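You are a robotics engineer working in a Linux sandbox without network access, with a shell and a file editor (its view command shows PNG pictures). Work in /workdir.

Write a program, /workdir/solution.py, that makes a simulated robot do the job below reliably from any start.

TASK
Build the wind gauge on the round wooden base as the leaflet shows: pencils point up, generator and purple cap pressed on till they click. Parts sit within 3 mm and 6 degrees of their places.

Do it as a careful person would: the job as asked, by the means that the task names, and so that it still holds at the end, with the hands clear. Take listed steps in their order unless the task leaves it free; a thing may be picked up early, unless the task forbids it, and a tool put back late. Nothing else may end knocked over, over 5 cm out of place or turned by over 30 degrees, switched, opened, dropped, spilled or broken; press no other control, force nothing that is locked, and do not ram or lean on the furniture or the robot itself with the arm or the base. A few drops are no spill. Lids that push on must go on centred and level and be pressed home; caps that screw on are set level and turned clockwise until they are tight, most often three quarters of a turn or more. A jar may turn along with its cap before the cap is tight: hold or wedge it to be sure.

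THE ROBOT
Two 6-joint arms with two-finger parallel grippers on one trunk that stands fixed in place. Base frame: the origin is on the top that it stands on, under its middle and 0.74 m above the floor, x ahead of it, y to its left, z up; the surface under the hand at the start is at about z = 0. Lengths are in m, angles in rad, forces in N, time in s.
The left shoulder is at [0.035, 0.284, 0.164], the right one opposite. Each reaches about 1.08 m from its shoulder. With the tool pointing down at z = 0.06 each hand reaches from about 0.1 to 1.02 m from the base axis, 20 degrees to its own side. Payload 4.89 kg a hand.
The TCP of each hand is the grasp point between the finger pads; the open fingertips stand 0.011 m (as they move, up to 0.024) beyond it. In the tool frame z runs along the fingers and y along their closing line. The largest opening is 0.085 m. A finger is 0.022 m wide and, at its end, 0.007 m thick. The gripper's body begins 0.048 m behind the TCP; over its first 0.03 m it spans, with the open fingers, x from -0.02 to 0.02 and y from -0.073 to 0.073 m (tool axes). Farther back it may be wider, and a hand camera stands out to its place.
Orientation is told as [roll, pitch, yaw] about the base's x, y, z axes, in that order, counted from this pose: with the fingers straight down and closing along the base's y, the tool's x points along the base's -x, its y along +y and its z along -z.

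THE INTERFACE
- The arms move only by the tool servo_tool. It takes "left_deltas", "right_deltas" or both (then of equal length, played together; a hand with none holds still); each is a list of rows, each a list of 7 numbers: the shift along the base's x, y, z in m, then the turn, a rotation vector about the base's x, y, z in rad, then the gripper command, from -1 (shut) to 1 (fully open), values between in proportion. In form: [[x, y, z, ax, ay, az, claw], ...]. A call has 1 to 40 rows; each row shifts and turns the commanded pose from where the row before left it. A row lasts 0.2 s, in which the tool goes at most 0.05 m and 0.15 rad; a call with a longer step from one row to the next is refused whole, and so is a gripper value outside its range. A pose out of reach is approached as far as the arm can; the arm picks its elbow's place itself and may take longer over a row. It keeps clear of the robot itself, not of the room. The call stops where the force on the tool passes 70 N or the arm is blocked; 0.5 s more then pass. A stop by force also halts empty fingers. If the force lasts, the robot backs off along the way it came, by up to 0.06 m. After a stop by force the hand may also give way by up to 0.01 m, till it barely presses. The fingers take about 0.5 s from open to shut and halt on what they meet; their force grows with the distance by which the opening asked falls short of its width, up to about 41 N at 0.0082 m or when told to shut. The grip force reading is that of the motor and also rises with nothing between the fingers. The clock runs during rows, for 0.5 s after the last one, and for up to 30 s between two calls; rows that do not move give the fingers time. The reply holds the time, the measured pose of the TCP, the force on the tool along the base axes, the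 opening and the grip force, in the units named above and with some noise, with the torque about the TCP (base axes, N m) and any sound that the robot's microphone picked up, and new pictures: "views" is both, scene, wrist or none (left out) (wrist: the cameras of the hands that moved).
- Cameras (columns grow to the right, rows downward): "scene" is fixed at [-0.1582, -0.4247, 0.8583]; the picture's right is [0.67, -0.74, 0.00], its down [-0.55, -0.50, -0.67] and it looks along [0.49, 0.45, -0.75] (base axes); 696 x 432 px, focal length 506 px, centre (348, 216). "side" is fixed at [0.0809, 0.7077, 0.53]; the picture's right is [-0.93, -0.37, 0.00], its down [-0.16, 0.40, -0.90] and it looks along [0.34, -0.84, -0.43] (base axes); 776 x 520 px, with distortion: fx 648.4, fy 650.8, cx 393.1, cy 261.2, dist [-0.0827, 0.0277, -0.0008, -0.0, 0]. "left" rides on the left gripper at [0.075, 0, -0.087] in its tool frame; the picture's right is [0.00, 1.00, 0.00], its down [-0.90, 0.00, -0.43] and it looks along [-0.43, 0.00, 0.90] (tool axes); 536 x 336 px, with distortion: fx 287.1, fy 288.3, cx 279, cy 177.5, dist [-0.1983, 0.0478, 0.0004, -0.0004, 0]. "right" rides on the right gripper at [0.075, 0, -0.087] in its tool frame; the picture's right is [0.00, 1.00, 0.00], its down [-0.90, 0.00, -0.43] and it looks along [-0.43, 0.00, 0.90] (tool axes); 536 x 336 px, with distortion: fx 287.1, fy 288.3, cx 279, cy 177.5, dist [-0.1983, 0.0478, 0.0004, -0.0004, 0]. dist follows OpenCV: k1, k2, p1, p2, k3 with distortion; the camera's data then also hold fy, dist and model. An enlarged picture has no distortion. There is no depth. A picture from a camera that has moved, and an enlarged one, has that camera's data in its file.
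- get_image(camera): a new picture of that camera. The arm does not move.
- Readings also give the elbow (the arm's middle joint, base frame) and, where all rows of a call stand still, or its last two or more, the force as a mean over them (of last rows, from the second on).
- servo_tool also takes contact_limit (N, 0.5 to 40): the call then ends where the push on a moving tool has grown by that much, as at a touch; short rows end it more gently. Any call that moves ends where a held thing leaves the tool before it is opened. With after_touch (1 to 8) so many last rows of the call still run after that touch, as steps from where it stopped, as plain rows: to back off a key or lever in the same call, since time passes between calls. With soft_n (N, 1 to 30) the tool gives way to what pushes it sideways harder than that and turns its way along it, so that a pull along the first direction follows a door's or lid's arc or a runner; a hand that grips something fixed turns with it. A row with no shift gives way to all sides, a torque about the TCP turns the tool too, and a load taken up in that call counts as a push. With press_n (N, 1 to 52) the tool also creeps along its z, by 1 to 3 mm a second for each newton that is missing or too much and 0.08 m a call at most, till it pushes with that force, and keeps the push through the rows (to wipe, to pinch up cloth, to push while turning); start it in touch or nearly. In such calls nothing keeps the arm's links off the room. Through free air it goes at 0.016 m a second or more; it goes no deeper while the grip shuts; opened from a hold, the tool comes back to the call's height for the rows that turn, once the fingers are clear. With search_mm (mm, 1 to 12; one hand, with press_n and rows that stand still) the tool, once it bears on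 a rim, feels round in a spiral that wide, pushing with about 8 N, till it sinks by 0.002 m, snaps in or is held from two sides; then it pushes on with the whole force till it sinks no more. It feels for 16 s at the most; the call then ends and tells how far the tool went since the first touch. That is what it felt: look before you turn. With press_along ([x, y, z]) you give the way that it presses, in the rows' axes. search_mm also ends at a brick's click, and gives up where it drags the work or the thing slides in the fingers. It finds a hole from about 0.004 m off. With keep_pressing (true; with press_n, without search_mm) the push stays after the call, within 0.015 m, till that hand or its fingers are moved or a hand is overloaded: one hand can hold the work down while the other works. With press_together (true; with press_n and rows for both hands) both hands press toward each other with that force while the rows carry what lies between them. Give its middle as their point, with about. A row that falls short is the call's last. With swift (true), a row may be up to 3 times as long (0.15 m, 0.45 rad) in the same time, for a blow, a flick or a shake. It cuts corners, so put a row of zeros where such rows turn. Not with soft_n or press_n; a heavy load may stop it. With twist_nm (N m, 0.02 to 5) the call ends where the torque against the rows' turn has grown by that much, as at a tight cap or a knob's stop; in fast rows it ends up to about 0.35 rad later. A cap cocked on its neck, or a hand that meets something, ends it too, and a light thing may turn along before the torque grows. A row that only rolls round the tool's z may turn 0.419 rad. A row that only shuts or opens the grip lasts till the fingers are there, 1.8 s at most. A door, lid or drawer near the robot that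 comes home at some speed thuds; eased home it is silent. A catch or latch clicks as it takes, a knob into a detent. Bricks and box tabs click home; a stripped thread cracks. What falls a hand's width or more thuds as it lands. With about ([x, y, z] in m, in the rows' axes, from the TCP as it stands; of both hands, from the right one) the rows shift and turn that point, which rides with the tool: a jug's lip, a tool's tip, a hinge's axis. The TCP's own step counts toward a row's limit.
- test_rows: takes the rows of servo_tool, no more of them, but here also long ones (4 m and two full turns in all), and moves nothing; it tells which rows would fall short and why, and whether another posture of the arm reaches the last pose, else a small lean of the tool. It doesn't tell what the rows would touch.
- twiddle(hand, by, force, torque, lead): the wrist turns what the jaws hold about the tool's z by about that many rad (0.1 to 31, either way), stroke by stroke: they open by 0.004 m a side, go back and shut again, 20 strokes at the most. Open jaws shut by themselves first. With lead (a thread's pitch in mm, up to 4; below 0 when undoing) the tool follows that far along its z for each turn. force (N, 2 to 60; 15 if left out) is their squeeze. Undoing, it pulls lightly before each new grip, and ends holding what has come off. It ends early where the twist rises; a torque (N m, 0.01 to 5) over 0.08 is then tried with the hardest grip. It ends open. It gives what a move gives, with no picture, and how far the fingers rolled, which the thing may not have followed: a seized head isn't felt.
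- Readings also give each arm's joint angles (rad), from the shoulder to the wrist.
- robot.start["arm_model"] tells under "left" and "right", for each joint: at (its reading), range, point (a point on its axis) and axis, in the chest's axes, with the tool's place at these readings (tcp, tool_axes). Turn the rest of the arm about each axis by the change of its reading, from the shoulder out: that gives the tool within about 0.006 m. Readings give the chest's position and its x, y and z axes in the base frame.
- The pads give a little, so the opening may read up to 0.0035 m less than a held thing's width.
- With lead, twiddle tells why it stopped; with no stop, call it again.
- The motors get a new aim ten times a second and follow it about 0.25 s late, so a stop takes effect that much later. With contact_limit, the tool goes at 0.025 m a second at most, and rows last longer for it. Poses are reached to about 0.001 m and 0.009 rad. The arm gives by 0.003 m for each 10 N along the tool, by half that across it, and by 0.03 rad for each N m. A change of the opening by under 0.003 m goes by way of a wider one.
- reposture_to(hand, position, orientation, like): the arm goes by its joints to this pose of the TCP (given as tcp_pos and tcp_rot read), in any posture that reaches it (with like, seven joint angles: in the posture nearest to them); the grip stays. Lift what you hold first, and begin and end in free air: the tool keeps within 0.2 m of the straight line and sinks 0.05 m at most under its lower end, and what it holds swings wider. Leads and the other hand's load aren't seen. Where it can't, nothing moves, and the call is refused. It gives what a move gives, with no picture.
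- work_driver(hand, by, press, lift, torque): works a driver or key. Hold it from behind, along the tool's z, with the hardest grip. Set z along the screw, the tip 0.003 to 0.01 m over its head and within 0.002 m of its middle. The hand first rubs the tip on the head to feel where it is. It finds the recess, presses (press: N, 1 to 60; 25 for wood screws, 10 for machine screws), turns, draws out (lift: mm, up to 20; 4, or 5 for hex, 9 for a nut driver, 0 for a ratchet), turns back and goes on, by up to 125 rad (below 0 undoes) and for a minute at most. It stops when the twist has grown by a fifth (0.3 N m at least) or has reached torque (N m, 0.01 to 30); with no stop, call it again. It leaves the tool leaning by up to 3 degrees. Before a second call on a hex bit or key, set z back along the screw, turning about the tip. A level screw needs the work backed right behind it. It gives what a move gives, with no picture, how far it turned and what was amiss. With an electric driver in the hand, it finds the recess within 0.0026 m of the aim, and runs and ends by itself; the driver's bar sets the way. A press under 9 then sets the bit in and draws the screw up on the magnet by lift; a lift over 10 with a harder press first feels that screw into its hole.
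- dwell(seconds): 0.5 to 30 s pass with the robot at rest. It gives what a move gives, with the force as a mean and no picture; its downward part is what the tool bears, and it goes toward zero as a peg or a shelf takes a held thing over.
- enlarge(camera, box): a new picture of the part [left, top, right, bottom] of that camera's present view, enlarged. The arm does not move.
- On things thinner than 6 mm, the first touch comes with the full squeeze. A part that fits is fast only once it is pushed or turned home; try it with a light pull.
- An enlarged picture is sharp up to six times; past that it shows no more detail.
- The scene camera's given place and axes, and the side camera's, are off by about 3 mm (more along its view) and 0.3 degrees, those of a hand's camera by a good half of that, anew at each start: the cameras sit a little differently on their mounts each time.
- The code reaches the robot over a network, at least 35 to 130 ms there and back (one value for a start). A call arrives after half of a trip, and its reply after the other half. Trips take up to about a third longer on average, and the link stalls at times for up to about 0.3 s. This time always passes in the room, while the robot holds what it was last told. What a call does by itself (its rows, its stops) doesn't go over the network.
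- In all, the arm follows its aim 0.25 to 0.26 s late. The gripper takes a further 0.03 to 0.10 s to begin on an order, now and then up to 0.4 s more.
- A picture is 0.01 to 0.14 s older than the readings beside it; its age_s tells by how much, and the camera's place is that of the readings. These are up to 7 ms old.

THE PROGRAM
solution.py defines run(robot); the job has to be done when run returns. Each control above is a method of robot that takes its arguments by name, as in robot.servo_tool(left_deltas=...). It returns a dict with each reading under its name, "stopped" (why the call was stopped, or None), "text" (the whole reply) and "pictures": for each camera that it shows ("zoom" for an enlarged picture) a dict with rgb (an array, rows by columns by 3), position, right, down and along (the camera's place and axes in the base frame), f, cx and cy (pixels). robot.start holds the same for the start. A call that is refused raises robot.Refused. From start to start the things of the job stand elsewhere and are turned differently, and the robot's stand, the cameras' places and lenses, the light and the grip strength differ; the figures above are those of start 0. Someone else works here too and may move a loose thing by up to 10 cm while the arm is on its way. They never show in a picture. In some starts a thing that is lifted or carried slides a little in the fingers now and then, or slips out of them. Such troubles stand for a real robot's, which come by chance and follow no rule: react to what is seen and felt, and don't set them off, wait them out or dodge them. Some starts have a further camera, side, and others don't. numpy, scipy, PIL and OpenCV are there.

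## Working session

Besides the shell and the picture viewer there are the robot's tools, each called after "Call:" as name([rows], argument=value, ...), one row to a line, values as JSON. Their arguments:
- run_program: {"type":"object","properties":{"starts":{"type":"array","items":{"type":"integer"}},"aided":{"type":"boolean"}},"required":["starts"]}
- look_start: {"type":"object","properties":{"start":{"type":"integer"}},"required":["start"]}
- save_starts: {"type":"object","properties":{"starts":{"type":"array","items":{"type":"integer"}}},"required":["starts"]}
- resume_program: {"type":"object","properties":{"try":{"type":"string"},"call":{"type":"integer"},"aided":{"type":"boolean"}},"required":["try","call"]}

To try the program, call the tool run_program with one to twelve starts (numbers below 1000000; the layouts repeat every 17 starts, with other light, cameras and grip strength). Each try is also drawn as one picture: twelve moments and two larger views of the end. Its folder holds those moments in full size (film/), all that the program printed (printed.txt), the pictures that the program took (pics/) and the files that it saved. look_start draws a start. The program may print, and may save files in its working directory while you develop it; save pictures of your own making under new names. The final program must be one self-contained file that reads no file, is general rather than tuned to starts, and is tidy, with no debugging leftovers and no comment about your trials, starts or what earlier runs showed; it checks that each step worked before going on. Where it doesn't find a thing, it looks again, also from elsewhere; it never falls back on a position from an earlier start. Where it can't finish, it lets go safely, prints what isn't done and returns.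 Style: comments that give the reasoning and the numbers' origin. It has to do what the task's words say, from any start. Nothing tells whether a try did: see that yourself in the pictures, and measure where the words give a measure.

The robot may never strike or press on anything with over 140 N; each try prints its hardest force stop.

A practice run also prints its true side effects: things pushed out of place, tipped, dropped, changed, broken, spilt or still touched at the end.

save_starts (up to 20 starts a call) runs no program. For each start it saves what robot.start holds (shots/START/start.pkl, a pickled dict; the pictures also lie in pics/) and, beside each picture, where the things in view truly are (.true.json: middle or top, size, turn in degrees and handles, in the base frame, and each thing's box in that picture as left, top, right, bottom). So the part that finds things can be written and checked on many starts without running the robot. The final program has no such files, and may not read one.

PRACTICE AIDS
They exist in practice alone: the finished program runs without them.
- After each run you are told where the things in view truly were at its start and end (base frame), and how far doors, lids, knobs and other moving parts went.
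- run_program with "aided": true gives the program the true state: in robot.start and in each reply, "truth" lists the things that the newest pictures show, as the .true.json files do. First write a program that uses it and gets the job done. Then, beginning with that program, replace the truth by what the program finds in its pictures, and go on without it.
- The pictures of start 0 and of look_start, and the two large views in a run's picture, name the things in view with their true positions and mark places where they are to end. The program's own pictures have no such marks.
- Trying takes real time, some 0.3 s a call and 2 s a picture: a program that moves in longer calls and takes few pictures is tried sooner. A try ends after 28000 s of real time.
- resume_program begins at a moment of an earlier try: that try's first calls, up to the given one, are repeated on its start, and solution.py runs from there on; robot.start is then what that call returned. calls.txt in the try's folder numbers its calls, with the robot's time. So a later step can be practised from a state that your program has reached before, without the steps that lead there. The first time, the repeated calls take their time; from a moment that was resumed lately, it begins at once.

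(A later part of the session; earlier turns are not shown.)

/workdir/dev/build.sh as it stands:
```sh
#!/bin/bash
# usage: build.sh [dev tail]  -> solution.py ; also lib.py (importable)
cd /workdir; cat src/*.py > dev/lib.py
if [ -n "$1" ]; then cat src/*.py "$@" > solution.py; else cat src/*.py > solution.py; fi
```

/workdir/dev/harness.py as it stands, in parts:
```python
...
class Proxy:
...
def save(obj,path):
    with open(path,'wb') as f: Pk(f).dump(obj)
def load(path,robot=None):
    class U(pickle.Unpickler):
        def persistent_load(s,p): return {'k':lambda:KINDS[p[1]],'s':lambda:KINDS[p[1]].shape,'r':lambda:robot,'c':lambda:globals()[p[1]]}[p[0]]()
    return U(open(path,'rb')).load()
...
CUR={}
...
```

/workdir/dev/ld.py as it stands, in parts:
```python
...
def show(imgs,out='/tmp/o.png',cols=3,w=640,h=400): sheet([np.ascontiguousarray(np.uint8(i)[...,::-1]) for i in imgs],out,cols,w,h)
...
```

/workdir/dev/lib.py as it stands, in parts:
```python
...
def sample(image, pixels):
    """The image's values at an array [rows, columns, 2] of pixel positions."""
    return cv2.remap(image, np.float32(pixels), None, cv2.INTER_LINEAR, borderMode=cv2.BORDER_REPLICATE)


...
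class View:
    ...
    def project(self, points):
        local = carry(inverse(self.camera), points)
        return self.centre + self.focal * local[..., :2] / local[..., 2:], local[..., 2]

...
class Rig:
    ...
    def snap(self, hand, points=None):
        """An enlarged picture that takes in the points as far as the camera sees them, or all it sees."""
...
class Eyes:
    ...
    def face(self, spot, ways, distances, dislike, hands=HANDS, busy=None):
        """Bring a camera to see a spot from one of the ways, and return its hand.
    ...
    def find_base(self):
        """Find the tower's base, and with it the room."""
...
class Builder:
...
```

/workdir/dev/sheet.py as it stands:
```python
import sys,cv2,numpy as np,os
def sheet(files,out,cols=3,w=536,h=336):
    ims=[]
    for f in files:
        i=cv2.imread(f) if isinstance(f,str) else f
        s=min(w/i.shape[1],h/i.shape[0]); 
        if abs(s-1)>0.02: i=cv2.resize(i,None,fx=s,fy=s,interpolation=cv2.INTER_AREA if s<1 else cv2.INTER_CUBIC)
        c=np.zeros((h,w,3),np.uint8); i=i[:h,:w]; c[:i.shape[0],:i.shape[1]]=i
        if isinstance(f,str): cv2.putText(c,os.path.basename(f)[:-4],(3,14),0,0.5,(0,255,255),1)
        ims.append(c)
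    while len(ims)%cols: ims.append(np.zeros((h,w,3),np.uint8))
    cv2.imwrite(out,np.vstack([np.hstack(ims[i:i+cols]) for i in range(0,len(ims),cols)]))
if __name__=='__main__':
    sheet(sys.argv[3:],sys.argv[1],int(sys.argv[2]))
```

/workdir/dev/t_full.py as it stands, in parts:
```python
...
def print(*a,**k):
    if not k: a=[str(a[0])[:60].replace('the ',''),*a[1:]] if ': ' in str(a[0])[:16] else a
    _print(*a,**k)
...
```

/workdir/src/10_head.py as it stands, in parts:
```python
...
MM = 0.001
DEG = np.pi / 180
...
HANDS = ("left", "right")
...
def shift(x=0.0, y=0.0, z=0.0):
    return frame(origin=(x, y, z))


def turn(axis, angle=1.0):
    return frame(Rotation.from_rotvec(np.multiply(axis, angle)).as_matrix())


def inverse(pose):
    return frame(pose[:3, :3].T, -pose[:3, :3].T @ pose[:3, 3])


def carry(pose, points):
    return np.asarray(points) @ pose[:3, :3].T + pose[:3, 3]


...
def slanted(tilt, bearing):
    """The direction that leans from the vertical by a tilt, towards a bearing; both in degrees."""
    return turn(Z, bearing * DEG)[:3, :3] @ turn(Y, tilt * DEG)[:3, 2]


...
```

View /tmp/o.png

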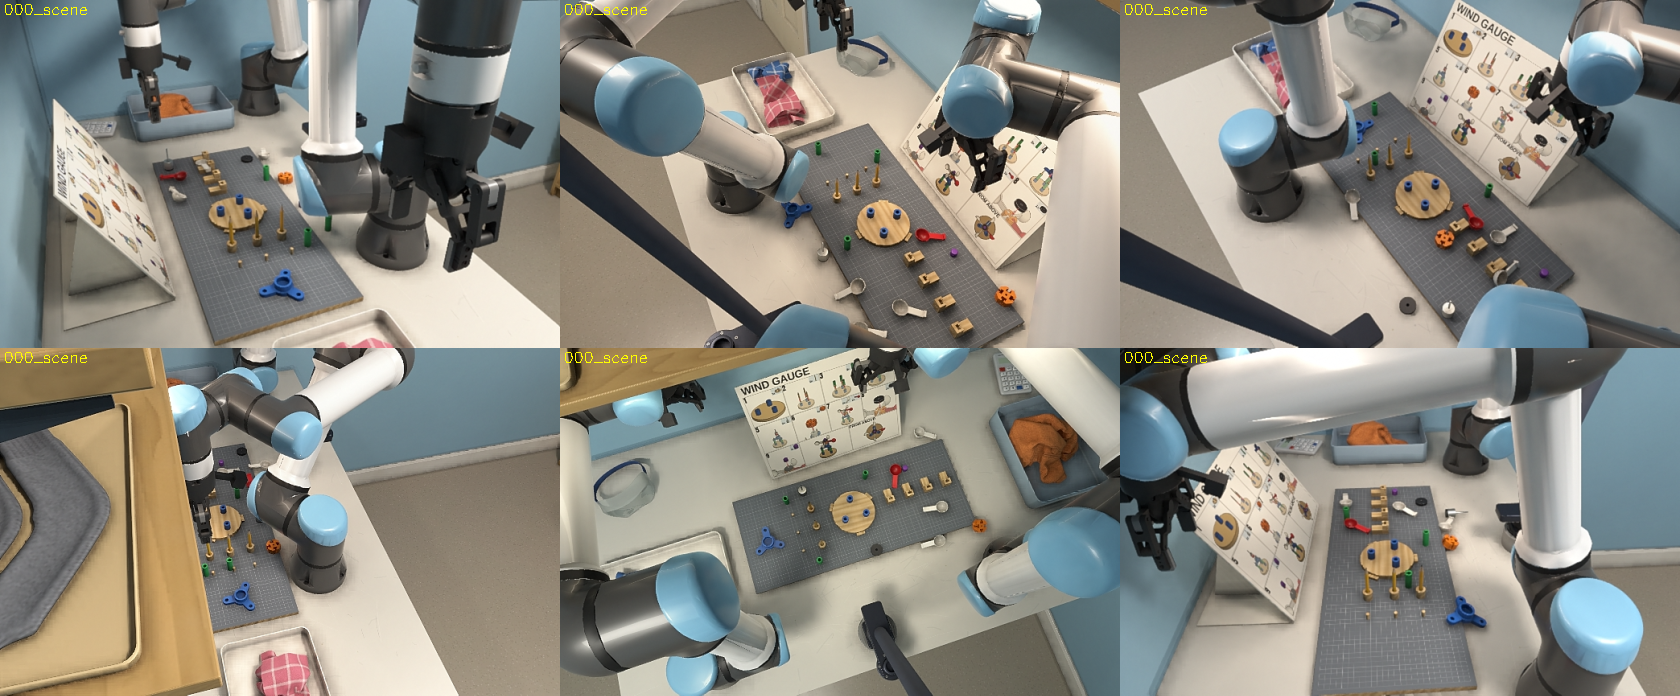

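```bash
cd /workdir; cat > dev/t_leaf.py <<'E'
def run(robot):
    p=Proxy(robot); CUR['robot']=p; b=Builder(p); w=b.world
    for _ in range(4):
        try: b.eyes.find_base(); break
        except Setback as e: print(e)
    spot=w.foot+(0.24,0,0.12)
    pts=w.foot+np.array([(x,y,z) for x,z in ((0.17,0),(0.24,0.13),(0.32,0.26)) for y in np.linspace(-0.3,0.3,7)])
    def unseen(_,camera):
        local=carry(inverse(camera),pts); x,y=local[:,:2].T/np.maximum(local[:,2],0.01)
        return -0.5*np.sum((np.abs(x)<0.85)&(y>-0.55)&(y<0.2))
    views=[]
    for h in HANDS:
        try:
            b.eyes.face(spot,[slanted(t,a) for t in (35,45,55) for a in (165,180,195)],(0.42,0.48),unseen,[h])
            views.append(b.rig.snap(h))
        except Setback as e: print(h,e)
    save((views,w.foot,[t for t in p.seen.values() if 'leaflet' in t['name']]),'leaf.pkl')
E
dev/build.sh dev/harness.py dev/t_leaf.py
```

```text
(no output)
```

Call:
run_program(starts=[1,5,11,15,16,9], aided=true)

```text
start 1: the program ran to its end; ended at 144 s after 34 calls; force stops 0; side effects: none; picture: runs/027_start1/film.png
truly, at the start (base frame, m): half pencil middle [0.27, 0.32, 0.056], turned -90.0 degrees; spacer sleeve middle [0.215, 0.077, 0.032], turned -85.0 degrees; half pencil middle [0.325, 0.32, 0.056], turned -70.0 degrees; spacer sleeve middle [0.229, 0.362, 0.032], turned 175.0 degrees; half pencil middle [0.38, 0.32, 0.056], turned -50.0 degrees; spacer sleeve middle [0.157, 0.315, 0.02], turned 13.0 degrees; tower deck middle [0.334, 0.463, 0.022], turned -90.0 degrees; rotor hub middle [0.164, 0.081, 0.009], turned -95.0 degrees; wind scoop middle [0.436, -0.01, 0.019], turned 151.0 degrees; wind scoop middle [0.447, 0.077, 0.02], turned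 99.0 degrees; wind scoop middle [0.169, -0.069, 0.007], turned 75.0 degrees; wind scoop middle [0.351, -0.03, 0.023], turned -85.0 degrees; locking disc middle [0.228, -0.044, 0.016], turned 21.0 degrees; small generator middle [0.438, -0.072, 0.043], turned 69.0 degrees; spindle cap middle [0.173, 0.207, 0.008], turned 157.0 degrees; wind gauge leaflet middle [0.612, 0.198, 0.133], turned -89.0 degrees
truly, at the end (base frame, m): half pencil middle [0.27, 0.32, 0.056], turned -90.0 degrees; spacer sleeve middle [0.215, 0.077, 0.032], turned -85.0 degrees; half pencil middle [0.325, 0.32, 0.056], turned -70.0 degrees; spacer sleeve middle [0.229, 0.362, 0.032], turned 175.0 degrees; half pencil middle [0.38, 0.32, 0.056], turned -50.0 degrees; spacer sleeve middle [0.157, 0.315, 0.02], turned 13.0 degrees; tower deck middle [0.334, 0.463, 0.022], turned -90.0 degrees; rotor hub middle [0.164, 0.081, 0.009], turned -95.0 degrees; wind scoop middle [0.436, -0.01, 0.019], turned 151.0 degrees; wind scoop middle [0.447, 0.077, 0.02], turned 99.0 degrees; wind scoop middle [0.169, -0.069, 0.007], turned 75.0 degrees; wind scoop middle [0.351, -0.03, 0.023], turned -85.0 degrees; locking disc middle [0.228, -0.044, 0.016], turned 21.0 degrees; small generator middle [0.438, -0.072, 0.043], turned 69.0 degrees; spindle cap middle [0.173, 0.207, 0.008], turned 157.0 degrees; tower base middle [0.335, 0.205, 0.028], turned -90.0 degrees
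left no camera can get a view of that spot

start 5: the program ran to its end; ended at 133 s after 34 calls; force stops 0; side effects: none; picture: runs/027_start5/film.png
truly, at the start (base frame, m): half pencil middle [0.27, 0.32, 0.056], turned -90.0 degrees; spacer sleeve middle [0.393, 0.486, 0.032], turned 80.0 degrees; half pencil middle [0.325, 0.32, 0.056], turned -70.0 degrees; spacer sleeve middle [0.302, 0.349, 0.032], turned -48.0 degrees; half pencil middle [0.38, 0.32, 0.056], turned -50.0 degrees; spacer sleeve middle [0.458, 0.122, 0.032], turned -33.0 degrees; tower deck middle [0.334, 0.463, 0.022], turned -90.0 degrees; rotor hub middle [0.303, 0.088, 0.021], turned -59.0 degrees; wind scoop middle [0.385, 0.094, 0.02], turned -106.0 degrees; wind scoop middle [0.413, 0.024, 0.019], turned 179.0 degrees; wind scoop middle [0.193, 0.279, 0.015], turned 62.0 degrees; wind scoop middle [0.355, -0.042, 0.022], turned -173.0 degrees; locking disc middle [0.159, 0.023, 0.004], turned -129.0 degrees; small generator middle [0.211, -0.036, 0.043], turned -179.0 degrees; spindle cap middle [0.419, -0.089, 0.02], turned 159.0 degrees; blue wiping cloth middle [0.295, 0.85, 0.023], its own corners [[0.339, 0.833, 0.005], [0.283, 0.759, 0.006], [0.28, 0.888, 0.035], [0.353, 0.936, 0.017]], 24% lying open
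truly, at the end (base frame, m): half pencil middle [0.27, 0.32, 0.056], turned -90.0 degrees; spacer sleeve middle [0.393, 0.486, 0.032], turned 80.0 degrees; half pencil middle [0.325, 0.32, 0.056], turned -70.0 degrees; spacer sleeve middle [0.302, 0.349, 0.032], turned -48.0 degrees; half pencil middle [0.38, 0.32, 0.056], turned -50.0 degrees; spacer sleeve middle [0.458, 0.122, 0.032], turned -33.0 degrees; tower deck middle [0.334, 0.463, 0.022], turned -90.0 degrees; rotor hub middle [0.303, 0.088, 0.021], turned -59.0 degrees; wind scoop middle [0.385, 0.094, 0.02], turned -106.0 degrees; wind scoop middle [0.413, 0.024, 0.019], turned 179.0 degrees; wind scoop middle [0.193, 0.279, 0.015], turned 62.0 degrees; wind scoop middle [0.355, -0.042, 0.022], turned -173.0 degrees; locking disc middle [0.159, 0.023, 0.004], turned -129.0 degrees; small generator middle [0.211, -0.036, 0.043], turned -179.0 degrees; spindle cap middle [0.419, -0.089, 0.02], turned 159.0 degrees; tower base middle [0.335, 0.205, 0.028], turned -90.0 degrees
left no camera can get a view of that spot

start 11: the program ran to its end; ended at 90 s after 35 calls; force stops 0; side effects: none; picture: runs/027_start11/film.png
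truly, at the start (base frame, m): half pencil middle [0.22, 0.32, 0.056], turned -90.0 degrees; spacer sleeve middle [0.284, 0.367, 0.032], turned -78.0 degrees; half pencil middle [0.275, 0.32, 0.056], turned -70.0 degrees; spacer sleeve middle [0.348, 0.37, 0.032], turned 70.0 degrees; half pencil middle [0.33, 0.32, 0.056], turned -50.0 degrees; spacer sleeve middle [0.215, 0.116, 0.032], turned 165.0 degrees; tower deck middle [0.284, 0.463, 0.022], turned -90.0 degrees; rotor hub middle [0.158, 0.33, 0.021], turned -82.0 degrees; wind scoop middle [0.165, 0.07, 0.019], turned 88.0 degrees; wind scoop middle [0.121, -0.002, 0.011], turned 180.0 degrees; wind scoop middle [0.365, -0.005, 0.019], turned 62.0 degrees; wind scoop middle [0.223, 0.009, 0.019], turned 7.0 degrees; locking disc middle [0.162, -0.08, 0.016], turned 102.0 degrees; small generator middle [0.171, 0.22, 0.043], turned 52.0 degrees; spindle cap middle [0.237, -0.038, 0.02], turned 80.0 degrees; calculator middle [0.57, -0.425, 0.01], turned -102.0 degrees
truly, at the end (base frame, m): half pencil middle [0.22, 0.32, 0.056], turned -90.0 degrees; spacer sleeve middle [0.284, 0.367, 0.032], turned -78.0 degrees; half pencil middle [0.275, 0.32, 0.056], turned -70.0 degrees; spacer sleeve middle [0.348, 0.37, 0.032], turned 70.0 degrees; half pencil middle [0.33, 0.32, 0.056], turned -50.0 degrees; spacer sleeve middle [0.215, 0.116, 0.032], turned 165.0 degrees; tower deck middle [0.284, 0.463, 0.022], turned -90.0 degrees; rotor hub middle [0.158, 0.33, 0.021], turned -82.0 degrees; wind scoop middle [0.165, 0.07, 0.019], turned 88.0 degrees; wind scoop middle [0.121, -0.002, 0.011], turned 180.0 degrees; wind scoop middle [0.365, -0.005, 0.019], turned 62.0 degrees; wind scoop middle [0.223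, 0.009, 0.019], turned 7.0 degrees; locking disc middle [0.162, -0.08, 0.016], turned 102.0 degrees; small generator middle [0.171, 0.22, 0.043], turned 52.0 degrees; spindle cap middle [0.237, -0.038, 0.02], turned 80.0 degrees; tower base middle [0.285, 0.205, 0.028], turned -90.0 degrees

start 15: the program ran to its end; ended at 96 s after 38 calls; force stops 0; side effects: none; picture: runs/027_start15/film.png
truly, at the start (base frame, m): half pencil middle [0.27, 0.07, 0.056], turned -90.0 degrees; spacer sleeve middle [0.424, 0.131, 0.032], turned -138.0 degrees; half pencil middle [0.325, 0.07, 0.056], turned -70.0 degrees; spacer sleeve middle [0.227, 0.09, 0.032], turned 81.0 degrees; half pencil middle [0.38, 0.07, 0.056], turned -50.0 degrees; spacer sleeve middle [0.428, -0.111, 0.032], turned -13.0 degrees; tower deck middle [0.334, 0.213, 0.022], turned -90.0 degrees; rotor hub middle [0.185, -0.377, 0.017], turned -17.0 degrees; wind scoop middle [0.401, -0.196, 0.019], turned -22.0 degrees; wind scoop middle [0.183, -0.234, 0.008], turned -93.0 degrees; wind scoop middle [0.273, -0.274, 0.019], turned -101.0 degrees; wind scoop middle [0.506, -0.331, 0.007], turned 60.0 degrees; locking disc middle [0.21, -0.072, 0.016], turned -63.0 degrees; small generator middle [0.439, 0.078, 0.043], turned -44.0 degrees; spindle cap middle [0.416, -0.233, 0.02], turned -19.0 degrees; wind gauge leaflet middle [0.614, -0.051, 0.133], turned -87.0 degrees
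truly, at the end (base frame, m): half pencil middle [0.27, 0.07, 0.056], turned -90.0 degrees; spacer sleeve middle [0.424, 0.131, 0.032], turned -138.0 degrees; half pencil middle [0.325, 0.07, 0.056], turned -70.0 degrees; spacer sleeve middle [0.227, 0.09, 0.032], turned 81.0 degrees; half pencil middle [0.38, 0.07, 0.056], turned -50.0 degrees; spacer sleeve middle [0.428, -0.111, 0.032], turned -13.0 degrees; tower deck middle [0.334, 0.213, 0.022], turned -90.0 degrees; rotor hub middle [0.185, -0.377, 0.017], turned -17.0 degrees; wind scoop middle [0.401, -0.196, 0.019], turned -22.0 degrees; wind scoop middle [0.183, -0.234, 0.008], turned -93.0 degrees; wind scoop middle [0.273, -0.274, 0.019], turned -101.0 degrees; wind scoop middle [0.506, -0.331, 0.007], turned 60.0 degrees; locking disc middle [0.21, -0.072, 0.016], turned -63.0 degrees; small generator middle [0.439, 0.078, 0.043], turned -44.0 degrees; spindle cap middle [0.416, -0.233, 0.02], turned -19.0 degrees; tower base middle [0.335, -0.045, 0.028], turned -90.0 degrees

start 16: the program ran to its end; ended at 99 s after 40 calls; force stops 0; side effects: none; picture: runs/027_start16/film.png
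truly, at the start (base frame, m): half pencil middle [0.27, 0.17, 0.056], turned -90.0 degrees; spacer sleeve middle [0.293, 0.141, 0.032], turned 21.0 degrees; half pencil middle [0.325, 0.17, 0.056], turned -70.0 degrees; spacer sleeve middle [0.24, 0.001, 0.032], turned 137.0 degrees; half pencil middle [0.38, 0.17, 0.056], turned -50.0 degrees; spacer sleeve middle [0.434, -0.111, 0.032], turned 101.0 degrees; tower deck middle [0.187, 0.219, 0.02], turned -178.0 degrees; rotor hub middle [0.179, -0.001, 0.015], turned 6.0 degrees; wind scoop middle [0.407, -0.069, 0.019], turned -29.0 degrees; wind scoop middle [0.281, -0.138, 0.019], turned -36.0 degrees; wind scoop middle [0.44, -0.193, 0.019], turned 95.0 degrees; wind scoop middle [0.173, -0.082, 0.007], turned 62.0 degrees; locking disc middle [0.231, -0.182, 0.016], turned -135.0 degrees; small generator middle [0.14, -0.13, 0.012], turned 93.0 degrees; spindle cap middle [0.302, -0.233, 0.02], turned 160.0 degrees; wind gauge leaflet middle [0.617, 0.006, 0.133], turned -91.0 degrees
truly, at the end (base frame, m): half pencil middle [0.27, 0.17, 0.056], turned -90.0 degrees; spacer sleeve middle [0.293, 0.141, 0.032], turned 21.0 degrees; half pencil middle [0.325, 0.17, 0.056], turned -70.0 degrees; spacer sleeve middle [0.24, 0.001, 0.032], turned 137.0 degrees; half pencil middle [0.38, 0.17, 0.056], turned -50.0 degrees; spacer sleeve middle [0.434, -0.111, 0.032], turned 101.0 degrees; tower deck middle [0.187, 0.219, 0.02], turned -178.0 degrees; rotor hub middle [0.179, -0.001, 0.015], turned 6.0 degrees; wind scoop middle [0.407, -0.069, 0.019], turned -29.0 degrees; wind scoop middle [0.281, -0.138, 0.019], turned -36.0 degrees; wind scoop middle [0.44, -0.193, 0.019], turned 95.0 degrees; wind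 scoop middle [0.173, -0.082, 0.007], turned 62.0 degrees; locking disc middle [0.231, -0.182, 0.016], turned -135.0 degrees; small generator middle [0.14, -0.13, 0.012], turned 93.0 degrees; spindle cap middle [0.302, -0.233, 0.02], turned 160.0 degrees; tower base middle [0.335, 0.055, 0.028], turned -90.0 degrees

start 9: the program ran to its end; ended at 144 s after 34 calls; force stops 0; side effects: none; picture: runs/027_start9/film.png
truly, at the start (base frame, m): half pencil middle [0.27, 0.32, 0.056], turned -90.0 degrees; spacer sleeve middle [0.348, 0.357, 0.032], turned 72.0 degrees; half pencil middle [0.325, 0.32, 0.056], turned -70.0 degrees; spacer sleeve middle [0.28, 0.289, 0.032], turned 150.0 degrees; half pencil middle [0.38, 0.32, 0.056], turned -50.0 degrees; spacer sleeve middle [0.429, 0.246, 0.032], turned -40.0 degrees; tower deck middle [0.2, 0.313, 0.022], turned -5.0 degrees; rotor hub middle [0.232, 0.176, 0.021], turned -178.0 degrees; wind scoop middle [0.428, 0.068, 0.019], turned -83.0 degrees; wind scoop middle [0.174, 0.05, 0.011], turned -168.0 degrees; wind scoop middle [0.182, 0.142, 0.007], turned 97.0 degrees; wind scoop middle [0.448, -0.032, 0.019], turned 105.0 degrees; locking disc middle [0.299, -0.019, 0.016], turned -113.0 degrees; small generator middle [0.444, 0.191, 0.043], turned -26.0 degrees; spindle cap middle [0.237, 0.094, 0.02], turned -27.0 degrees; wind gauge leaflet middle [0.594, 0.302, 0.133], turned -90.0 degrees
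truly, at the end (base frame, m): half pencil middle [0.27, 0.32, 0.056], turned -90.0 degrees; spacer sleeve middle [0.348, 0.357, 0.032], turned 72.0 degrees; half pencil middle [0.325, 0.32, 0.056], turned -70.0 degrees; spacer sleeve middle [0.28, 0.289, 0.032], turned 150.0 degrees; half pencil middle [0.38, 0.32, 0.056], turned -50.0 degrees; spacer sleeve middle [0.429, 0.246, 0.032], turned -40.0 degrees; tower deck middle [0.2, 0.313, 0.022], turned -5.0 degrees; rotor hub middle [0.232, 0.176, 0.021], turned -178.0 degrees; wind scoop middle [0.428, 0.068, 0.019], turned -83.0 degrees; wind scoop middle [0.174, 0.05, 0.011], turned -168.0 degrees; wind scoop middle [0.182, 0.142, 0.007], turned 97.0 degrees; wind scoop middle [0.448, -0.032, 0.019], turned 105.0 degrees; locking disc middle [0.299, -0.019, 0.016], turned -113.0 degrees; small generator middle [0.444, 0.191, 0.043], turned -26.0 degrees; spindle cap middle [0.237, 0.094, 0.02], turned -27.0 degrees; tower base middle [0.335, 0.205, 0.028], turned -90.0 degrees
left no camera can get a view of that spot
```

```bash
cd /workdir; cat > dev/e_leaf.py <<'E'
from ld import *
ims=[]
for n in (1,5,9,11,15,16):
    views,foot,tr=load(f'runs/027_start{n}/leaf.pkl'); print(n,foot,[(t['centre'],t['yaw']) for t in tr])
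    ims+=[v.rgb for v in views]
show(ims,cols=3,w=536,h=336)
E
dev/py dev/e_leaf.py
```

```text
1 [0.33 0.2  0.  ] []
5 [0.34 0.21 0.  ] [([0.596, 0.266, 0.133], -86.0)]
9 [0.33 0.21 0.  ] []
11 [0.28 0.2  0.  ] []
15 [ 0.33 -0.05  0.  ] [([0.614, -0.051, 0.133], -87.0)]
16 [0.33 0.06 0.  ] [([0.617, 0.006, 0.133], -91.0)]
```

View /tmp/o.png

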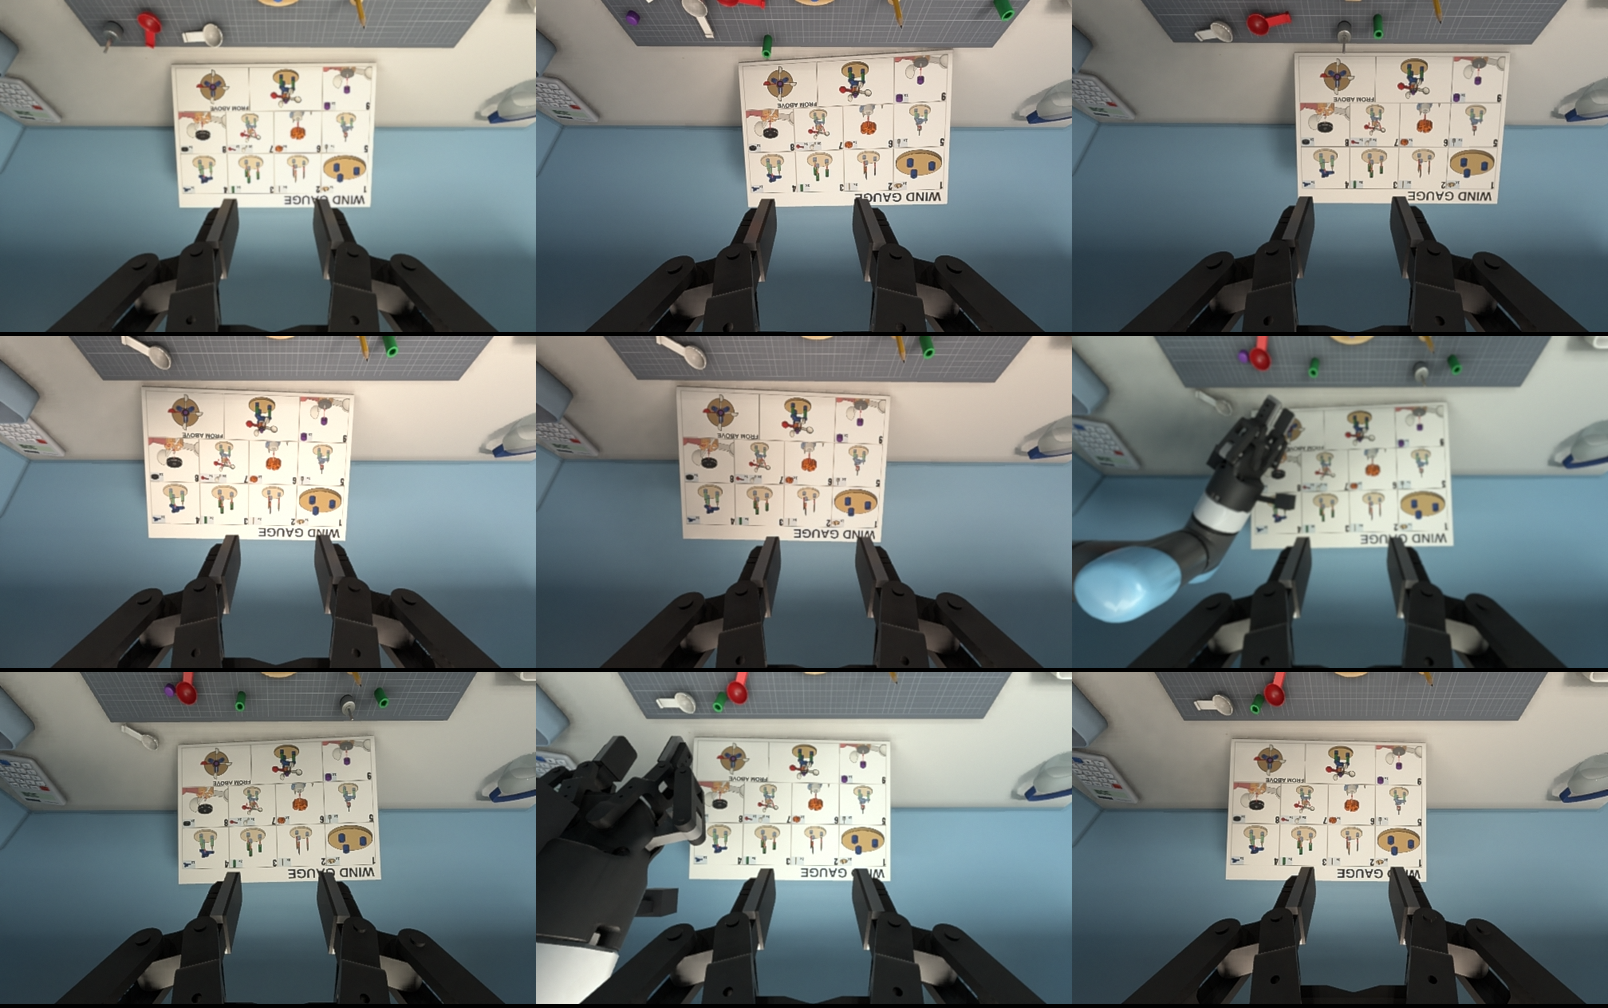

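```bash
cd /workdir; cat > dev/e_leaf.py <<'E'
from ld import *
def leaflet_place(view, foot, lean=30, z0=0.0, H=0.297):
    sides=np.linspace(-0.9,0.9,12)
    rim=np.array([(0,*pair) for s in sides for e in (-1,1) for pair in ((s,e),(e,s))])
    outward=np.trunc(rim)
    rim=rim*(0,0.21,H/2)+(0,0,H/2)
    tilt=shift(z=z0)@turn(Y,lean*DEG)
    shifts=foot+np.mgrid[0.145:0.2:0.003,-0.15:0.15:0.004,:1].reshape(3,-1).T
    light=view.rgb.sum(2); best=[]
    for yaw in np.arange(-8,9)*DEG:
        inner,outer=(sample(light,view.project(shifts[:,None]+carry(turn(Z,yaw)@tilt,rim+side*3*MM*outward))[0]) for side in (-1,1))
        sc=np.clip(10*(inner-outer)/(inner+30),-1,1).mean(1)
        best.append((sc.max(),yaw,shifts[sc.argmax()]))
    return max(best,key=lambda e:e[0])
for n in (1,5,9,11,15,16):
    views,foot,tr=load(f'runs/027_start{n}/leaf.pkl')
    import json
    tr=tr or [t for f in glob.glob(f'shots/{n}/pics/*true.json') for t in (lambda j:j if isinstance(j,list) else j['things'])(json.load(open(f))) if 'leaflet' in t['name']]
    for v in views:
      for lean,z0 in ((30,0.0),(30,0.006),(28,0.002)):
        t=time.time(); s,yaw,p=leaflet_place(v,foot,lean,z0)
        print(n,lean,z0,round(s,2),round(yaw/DEG),(p+turn(Z,yaw)[:3,0]*0.0965)*1000,[(t['centre'],t['yaw']+90) for t in tr[:1]],round(time.time()-t,2))
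E
dev/py dev/e_leaf.py
```

```text
1 30 0.0 0.62 1 [615.4 196.5   0. ] [([0.612, 0.198, 0.133], 1.0)] 0.14
1 30 0.006 0.94 1 [615.4 196.5   0. ] [([0.612, 0.198, 0.133], 1.0)] 0.15
1 28 0.002 0.88 1 [618.4 196.5   0. ] [([0.612, 0.198, 0.133], 1.0)] 0.14
5 30 0.0 0.7 4 [624.3 261.8   0. ] [([0.596, 0.266, 0.133], 4.0)] 0.1
5 30 0.006 0.98 4 [597.3 265.8   0. ] [([0.596, 0.266, 0.133], 4.0)] 0.1
5 28 0.002 0.84 4 [600.3 265.8   0. ] [([0.596, 0.266, 0.133], 4.0)] 0.11
9 30 0.0 0.67 -1 [579.29 301.38   0.  ] [([0.594, 0.302, 0.133], 0.0)] 0.15
9 30 0.006 0.96 0 [594.31 303.07   0.  ] [([0.594, 0.302, 0.133], 0.0)] 0.14
9 28 0.002 0.92 0 [600.31 303.07   0.  ] [([0.594, 0.302, 0.133], 0.0)] 0.14
11 30 0.0 0.62 -2 [574.33 147.51   0.  ] [] 0.1
11 30 0.006 0.99 -3 [550.26 141.83   0.  ] [] 0.1
11 28 0.002 0.88 -2 [553.33 139.51   0.  ] [] 0.1
11 30 0.0 0.63 -2 [574.33 147.51   0.  ] [] 0.1
11 30 0.006 0.97 -2 [550.33 139.51   0.  ] [] 0.11
11 28 0.002 0.9 -2 [553.33 139.51   0.  ] [] 0.1
15 30 0.0 0.59 2 [630.38 -39.64   0.  ] [([0.614, -0.051, 0.133], 3.0)] 0.08
15 30 0.006 0.72 2 [615.38 -47.64   0.  ] [([0.614, -0.051, 0.133], 3.0)] 0.08
15 28 0.002 0.65 0 [624.44 -43.01   0.  ] [([0.614, -0.051, 0.133], 3.0)] 0.08
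15 30 0.0 0.7 2 [627.38 -43.64   0.  ] [([0.614, -0.051, 0.133], 3.0)] 0.07
15 30 0.006 0.96 2 [615.38 -51.64   0.  ] [([0.614, -0.051, 0.133], 3.0)] 0.07
15 28 0.002 0.78 2 [618.38 -51.64   0.  ] [([0.614, -0.051, 0.133], 3.0)] 0.08
16 30 0.0 0.56 -2 [621.41   5.69   0.  ] [([0.617, 0.006, 0.133], -1.0)] 0.1
16 30 0.006 0.92 -2 [618.41   5.69   0.  ] [([0.617, 0.006, 0.133], -1.0)] 0.09
16 28 0.002 0.74 -2 [621.41   5.69   0.  ] [([0.617, 0.006, 0.133], -1.0)] 0.09
16 30 0.0 0.67 -2 [630.41   9.69   0.  ] [([0.617, 0.006, 0.133], -1.0)] 0.09
16 30 0.006 0.97 -2 [618.41   5.69   0.  ] [([0.617, 0.006, 0.133], -1.0)] 0.1
16 28 0.002 0.77 -2 [621.41   5.69   0.  ] [([0.617, 0.006, 0.133], -1.0)] 0.1
```

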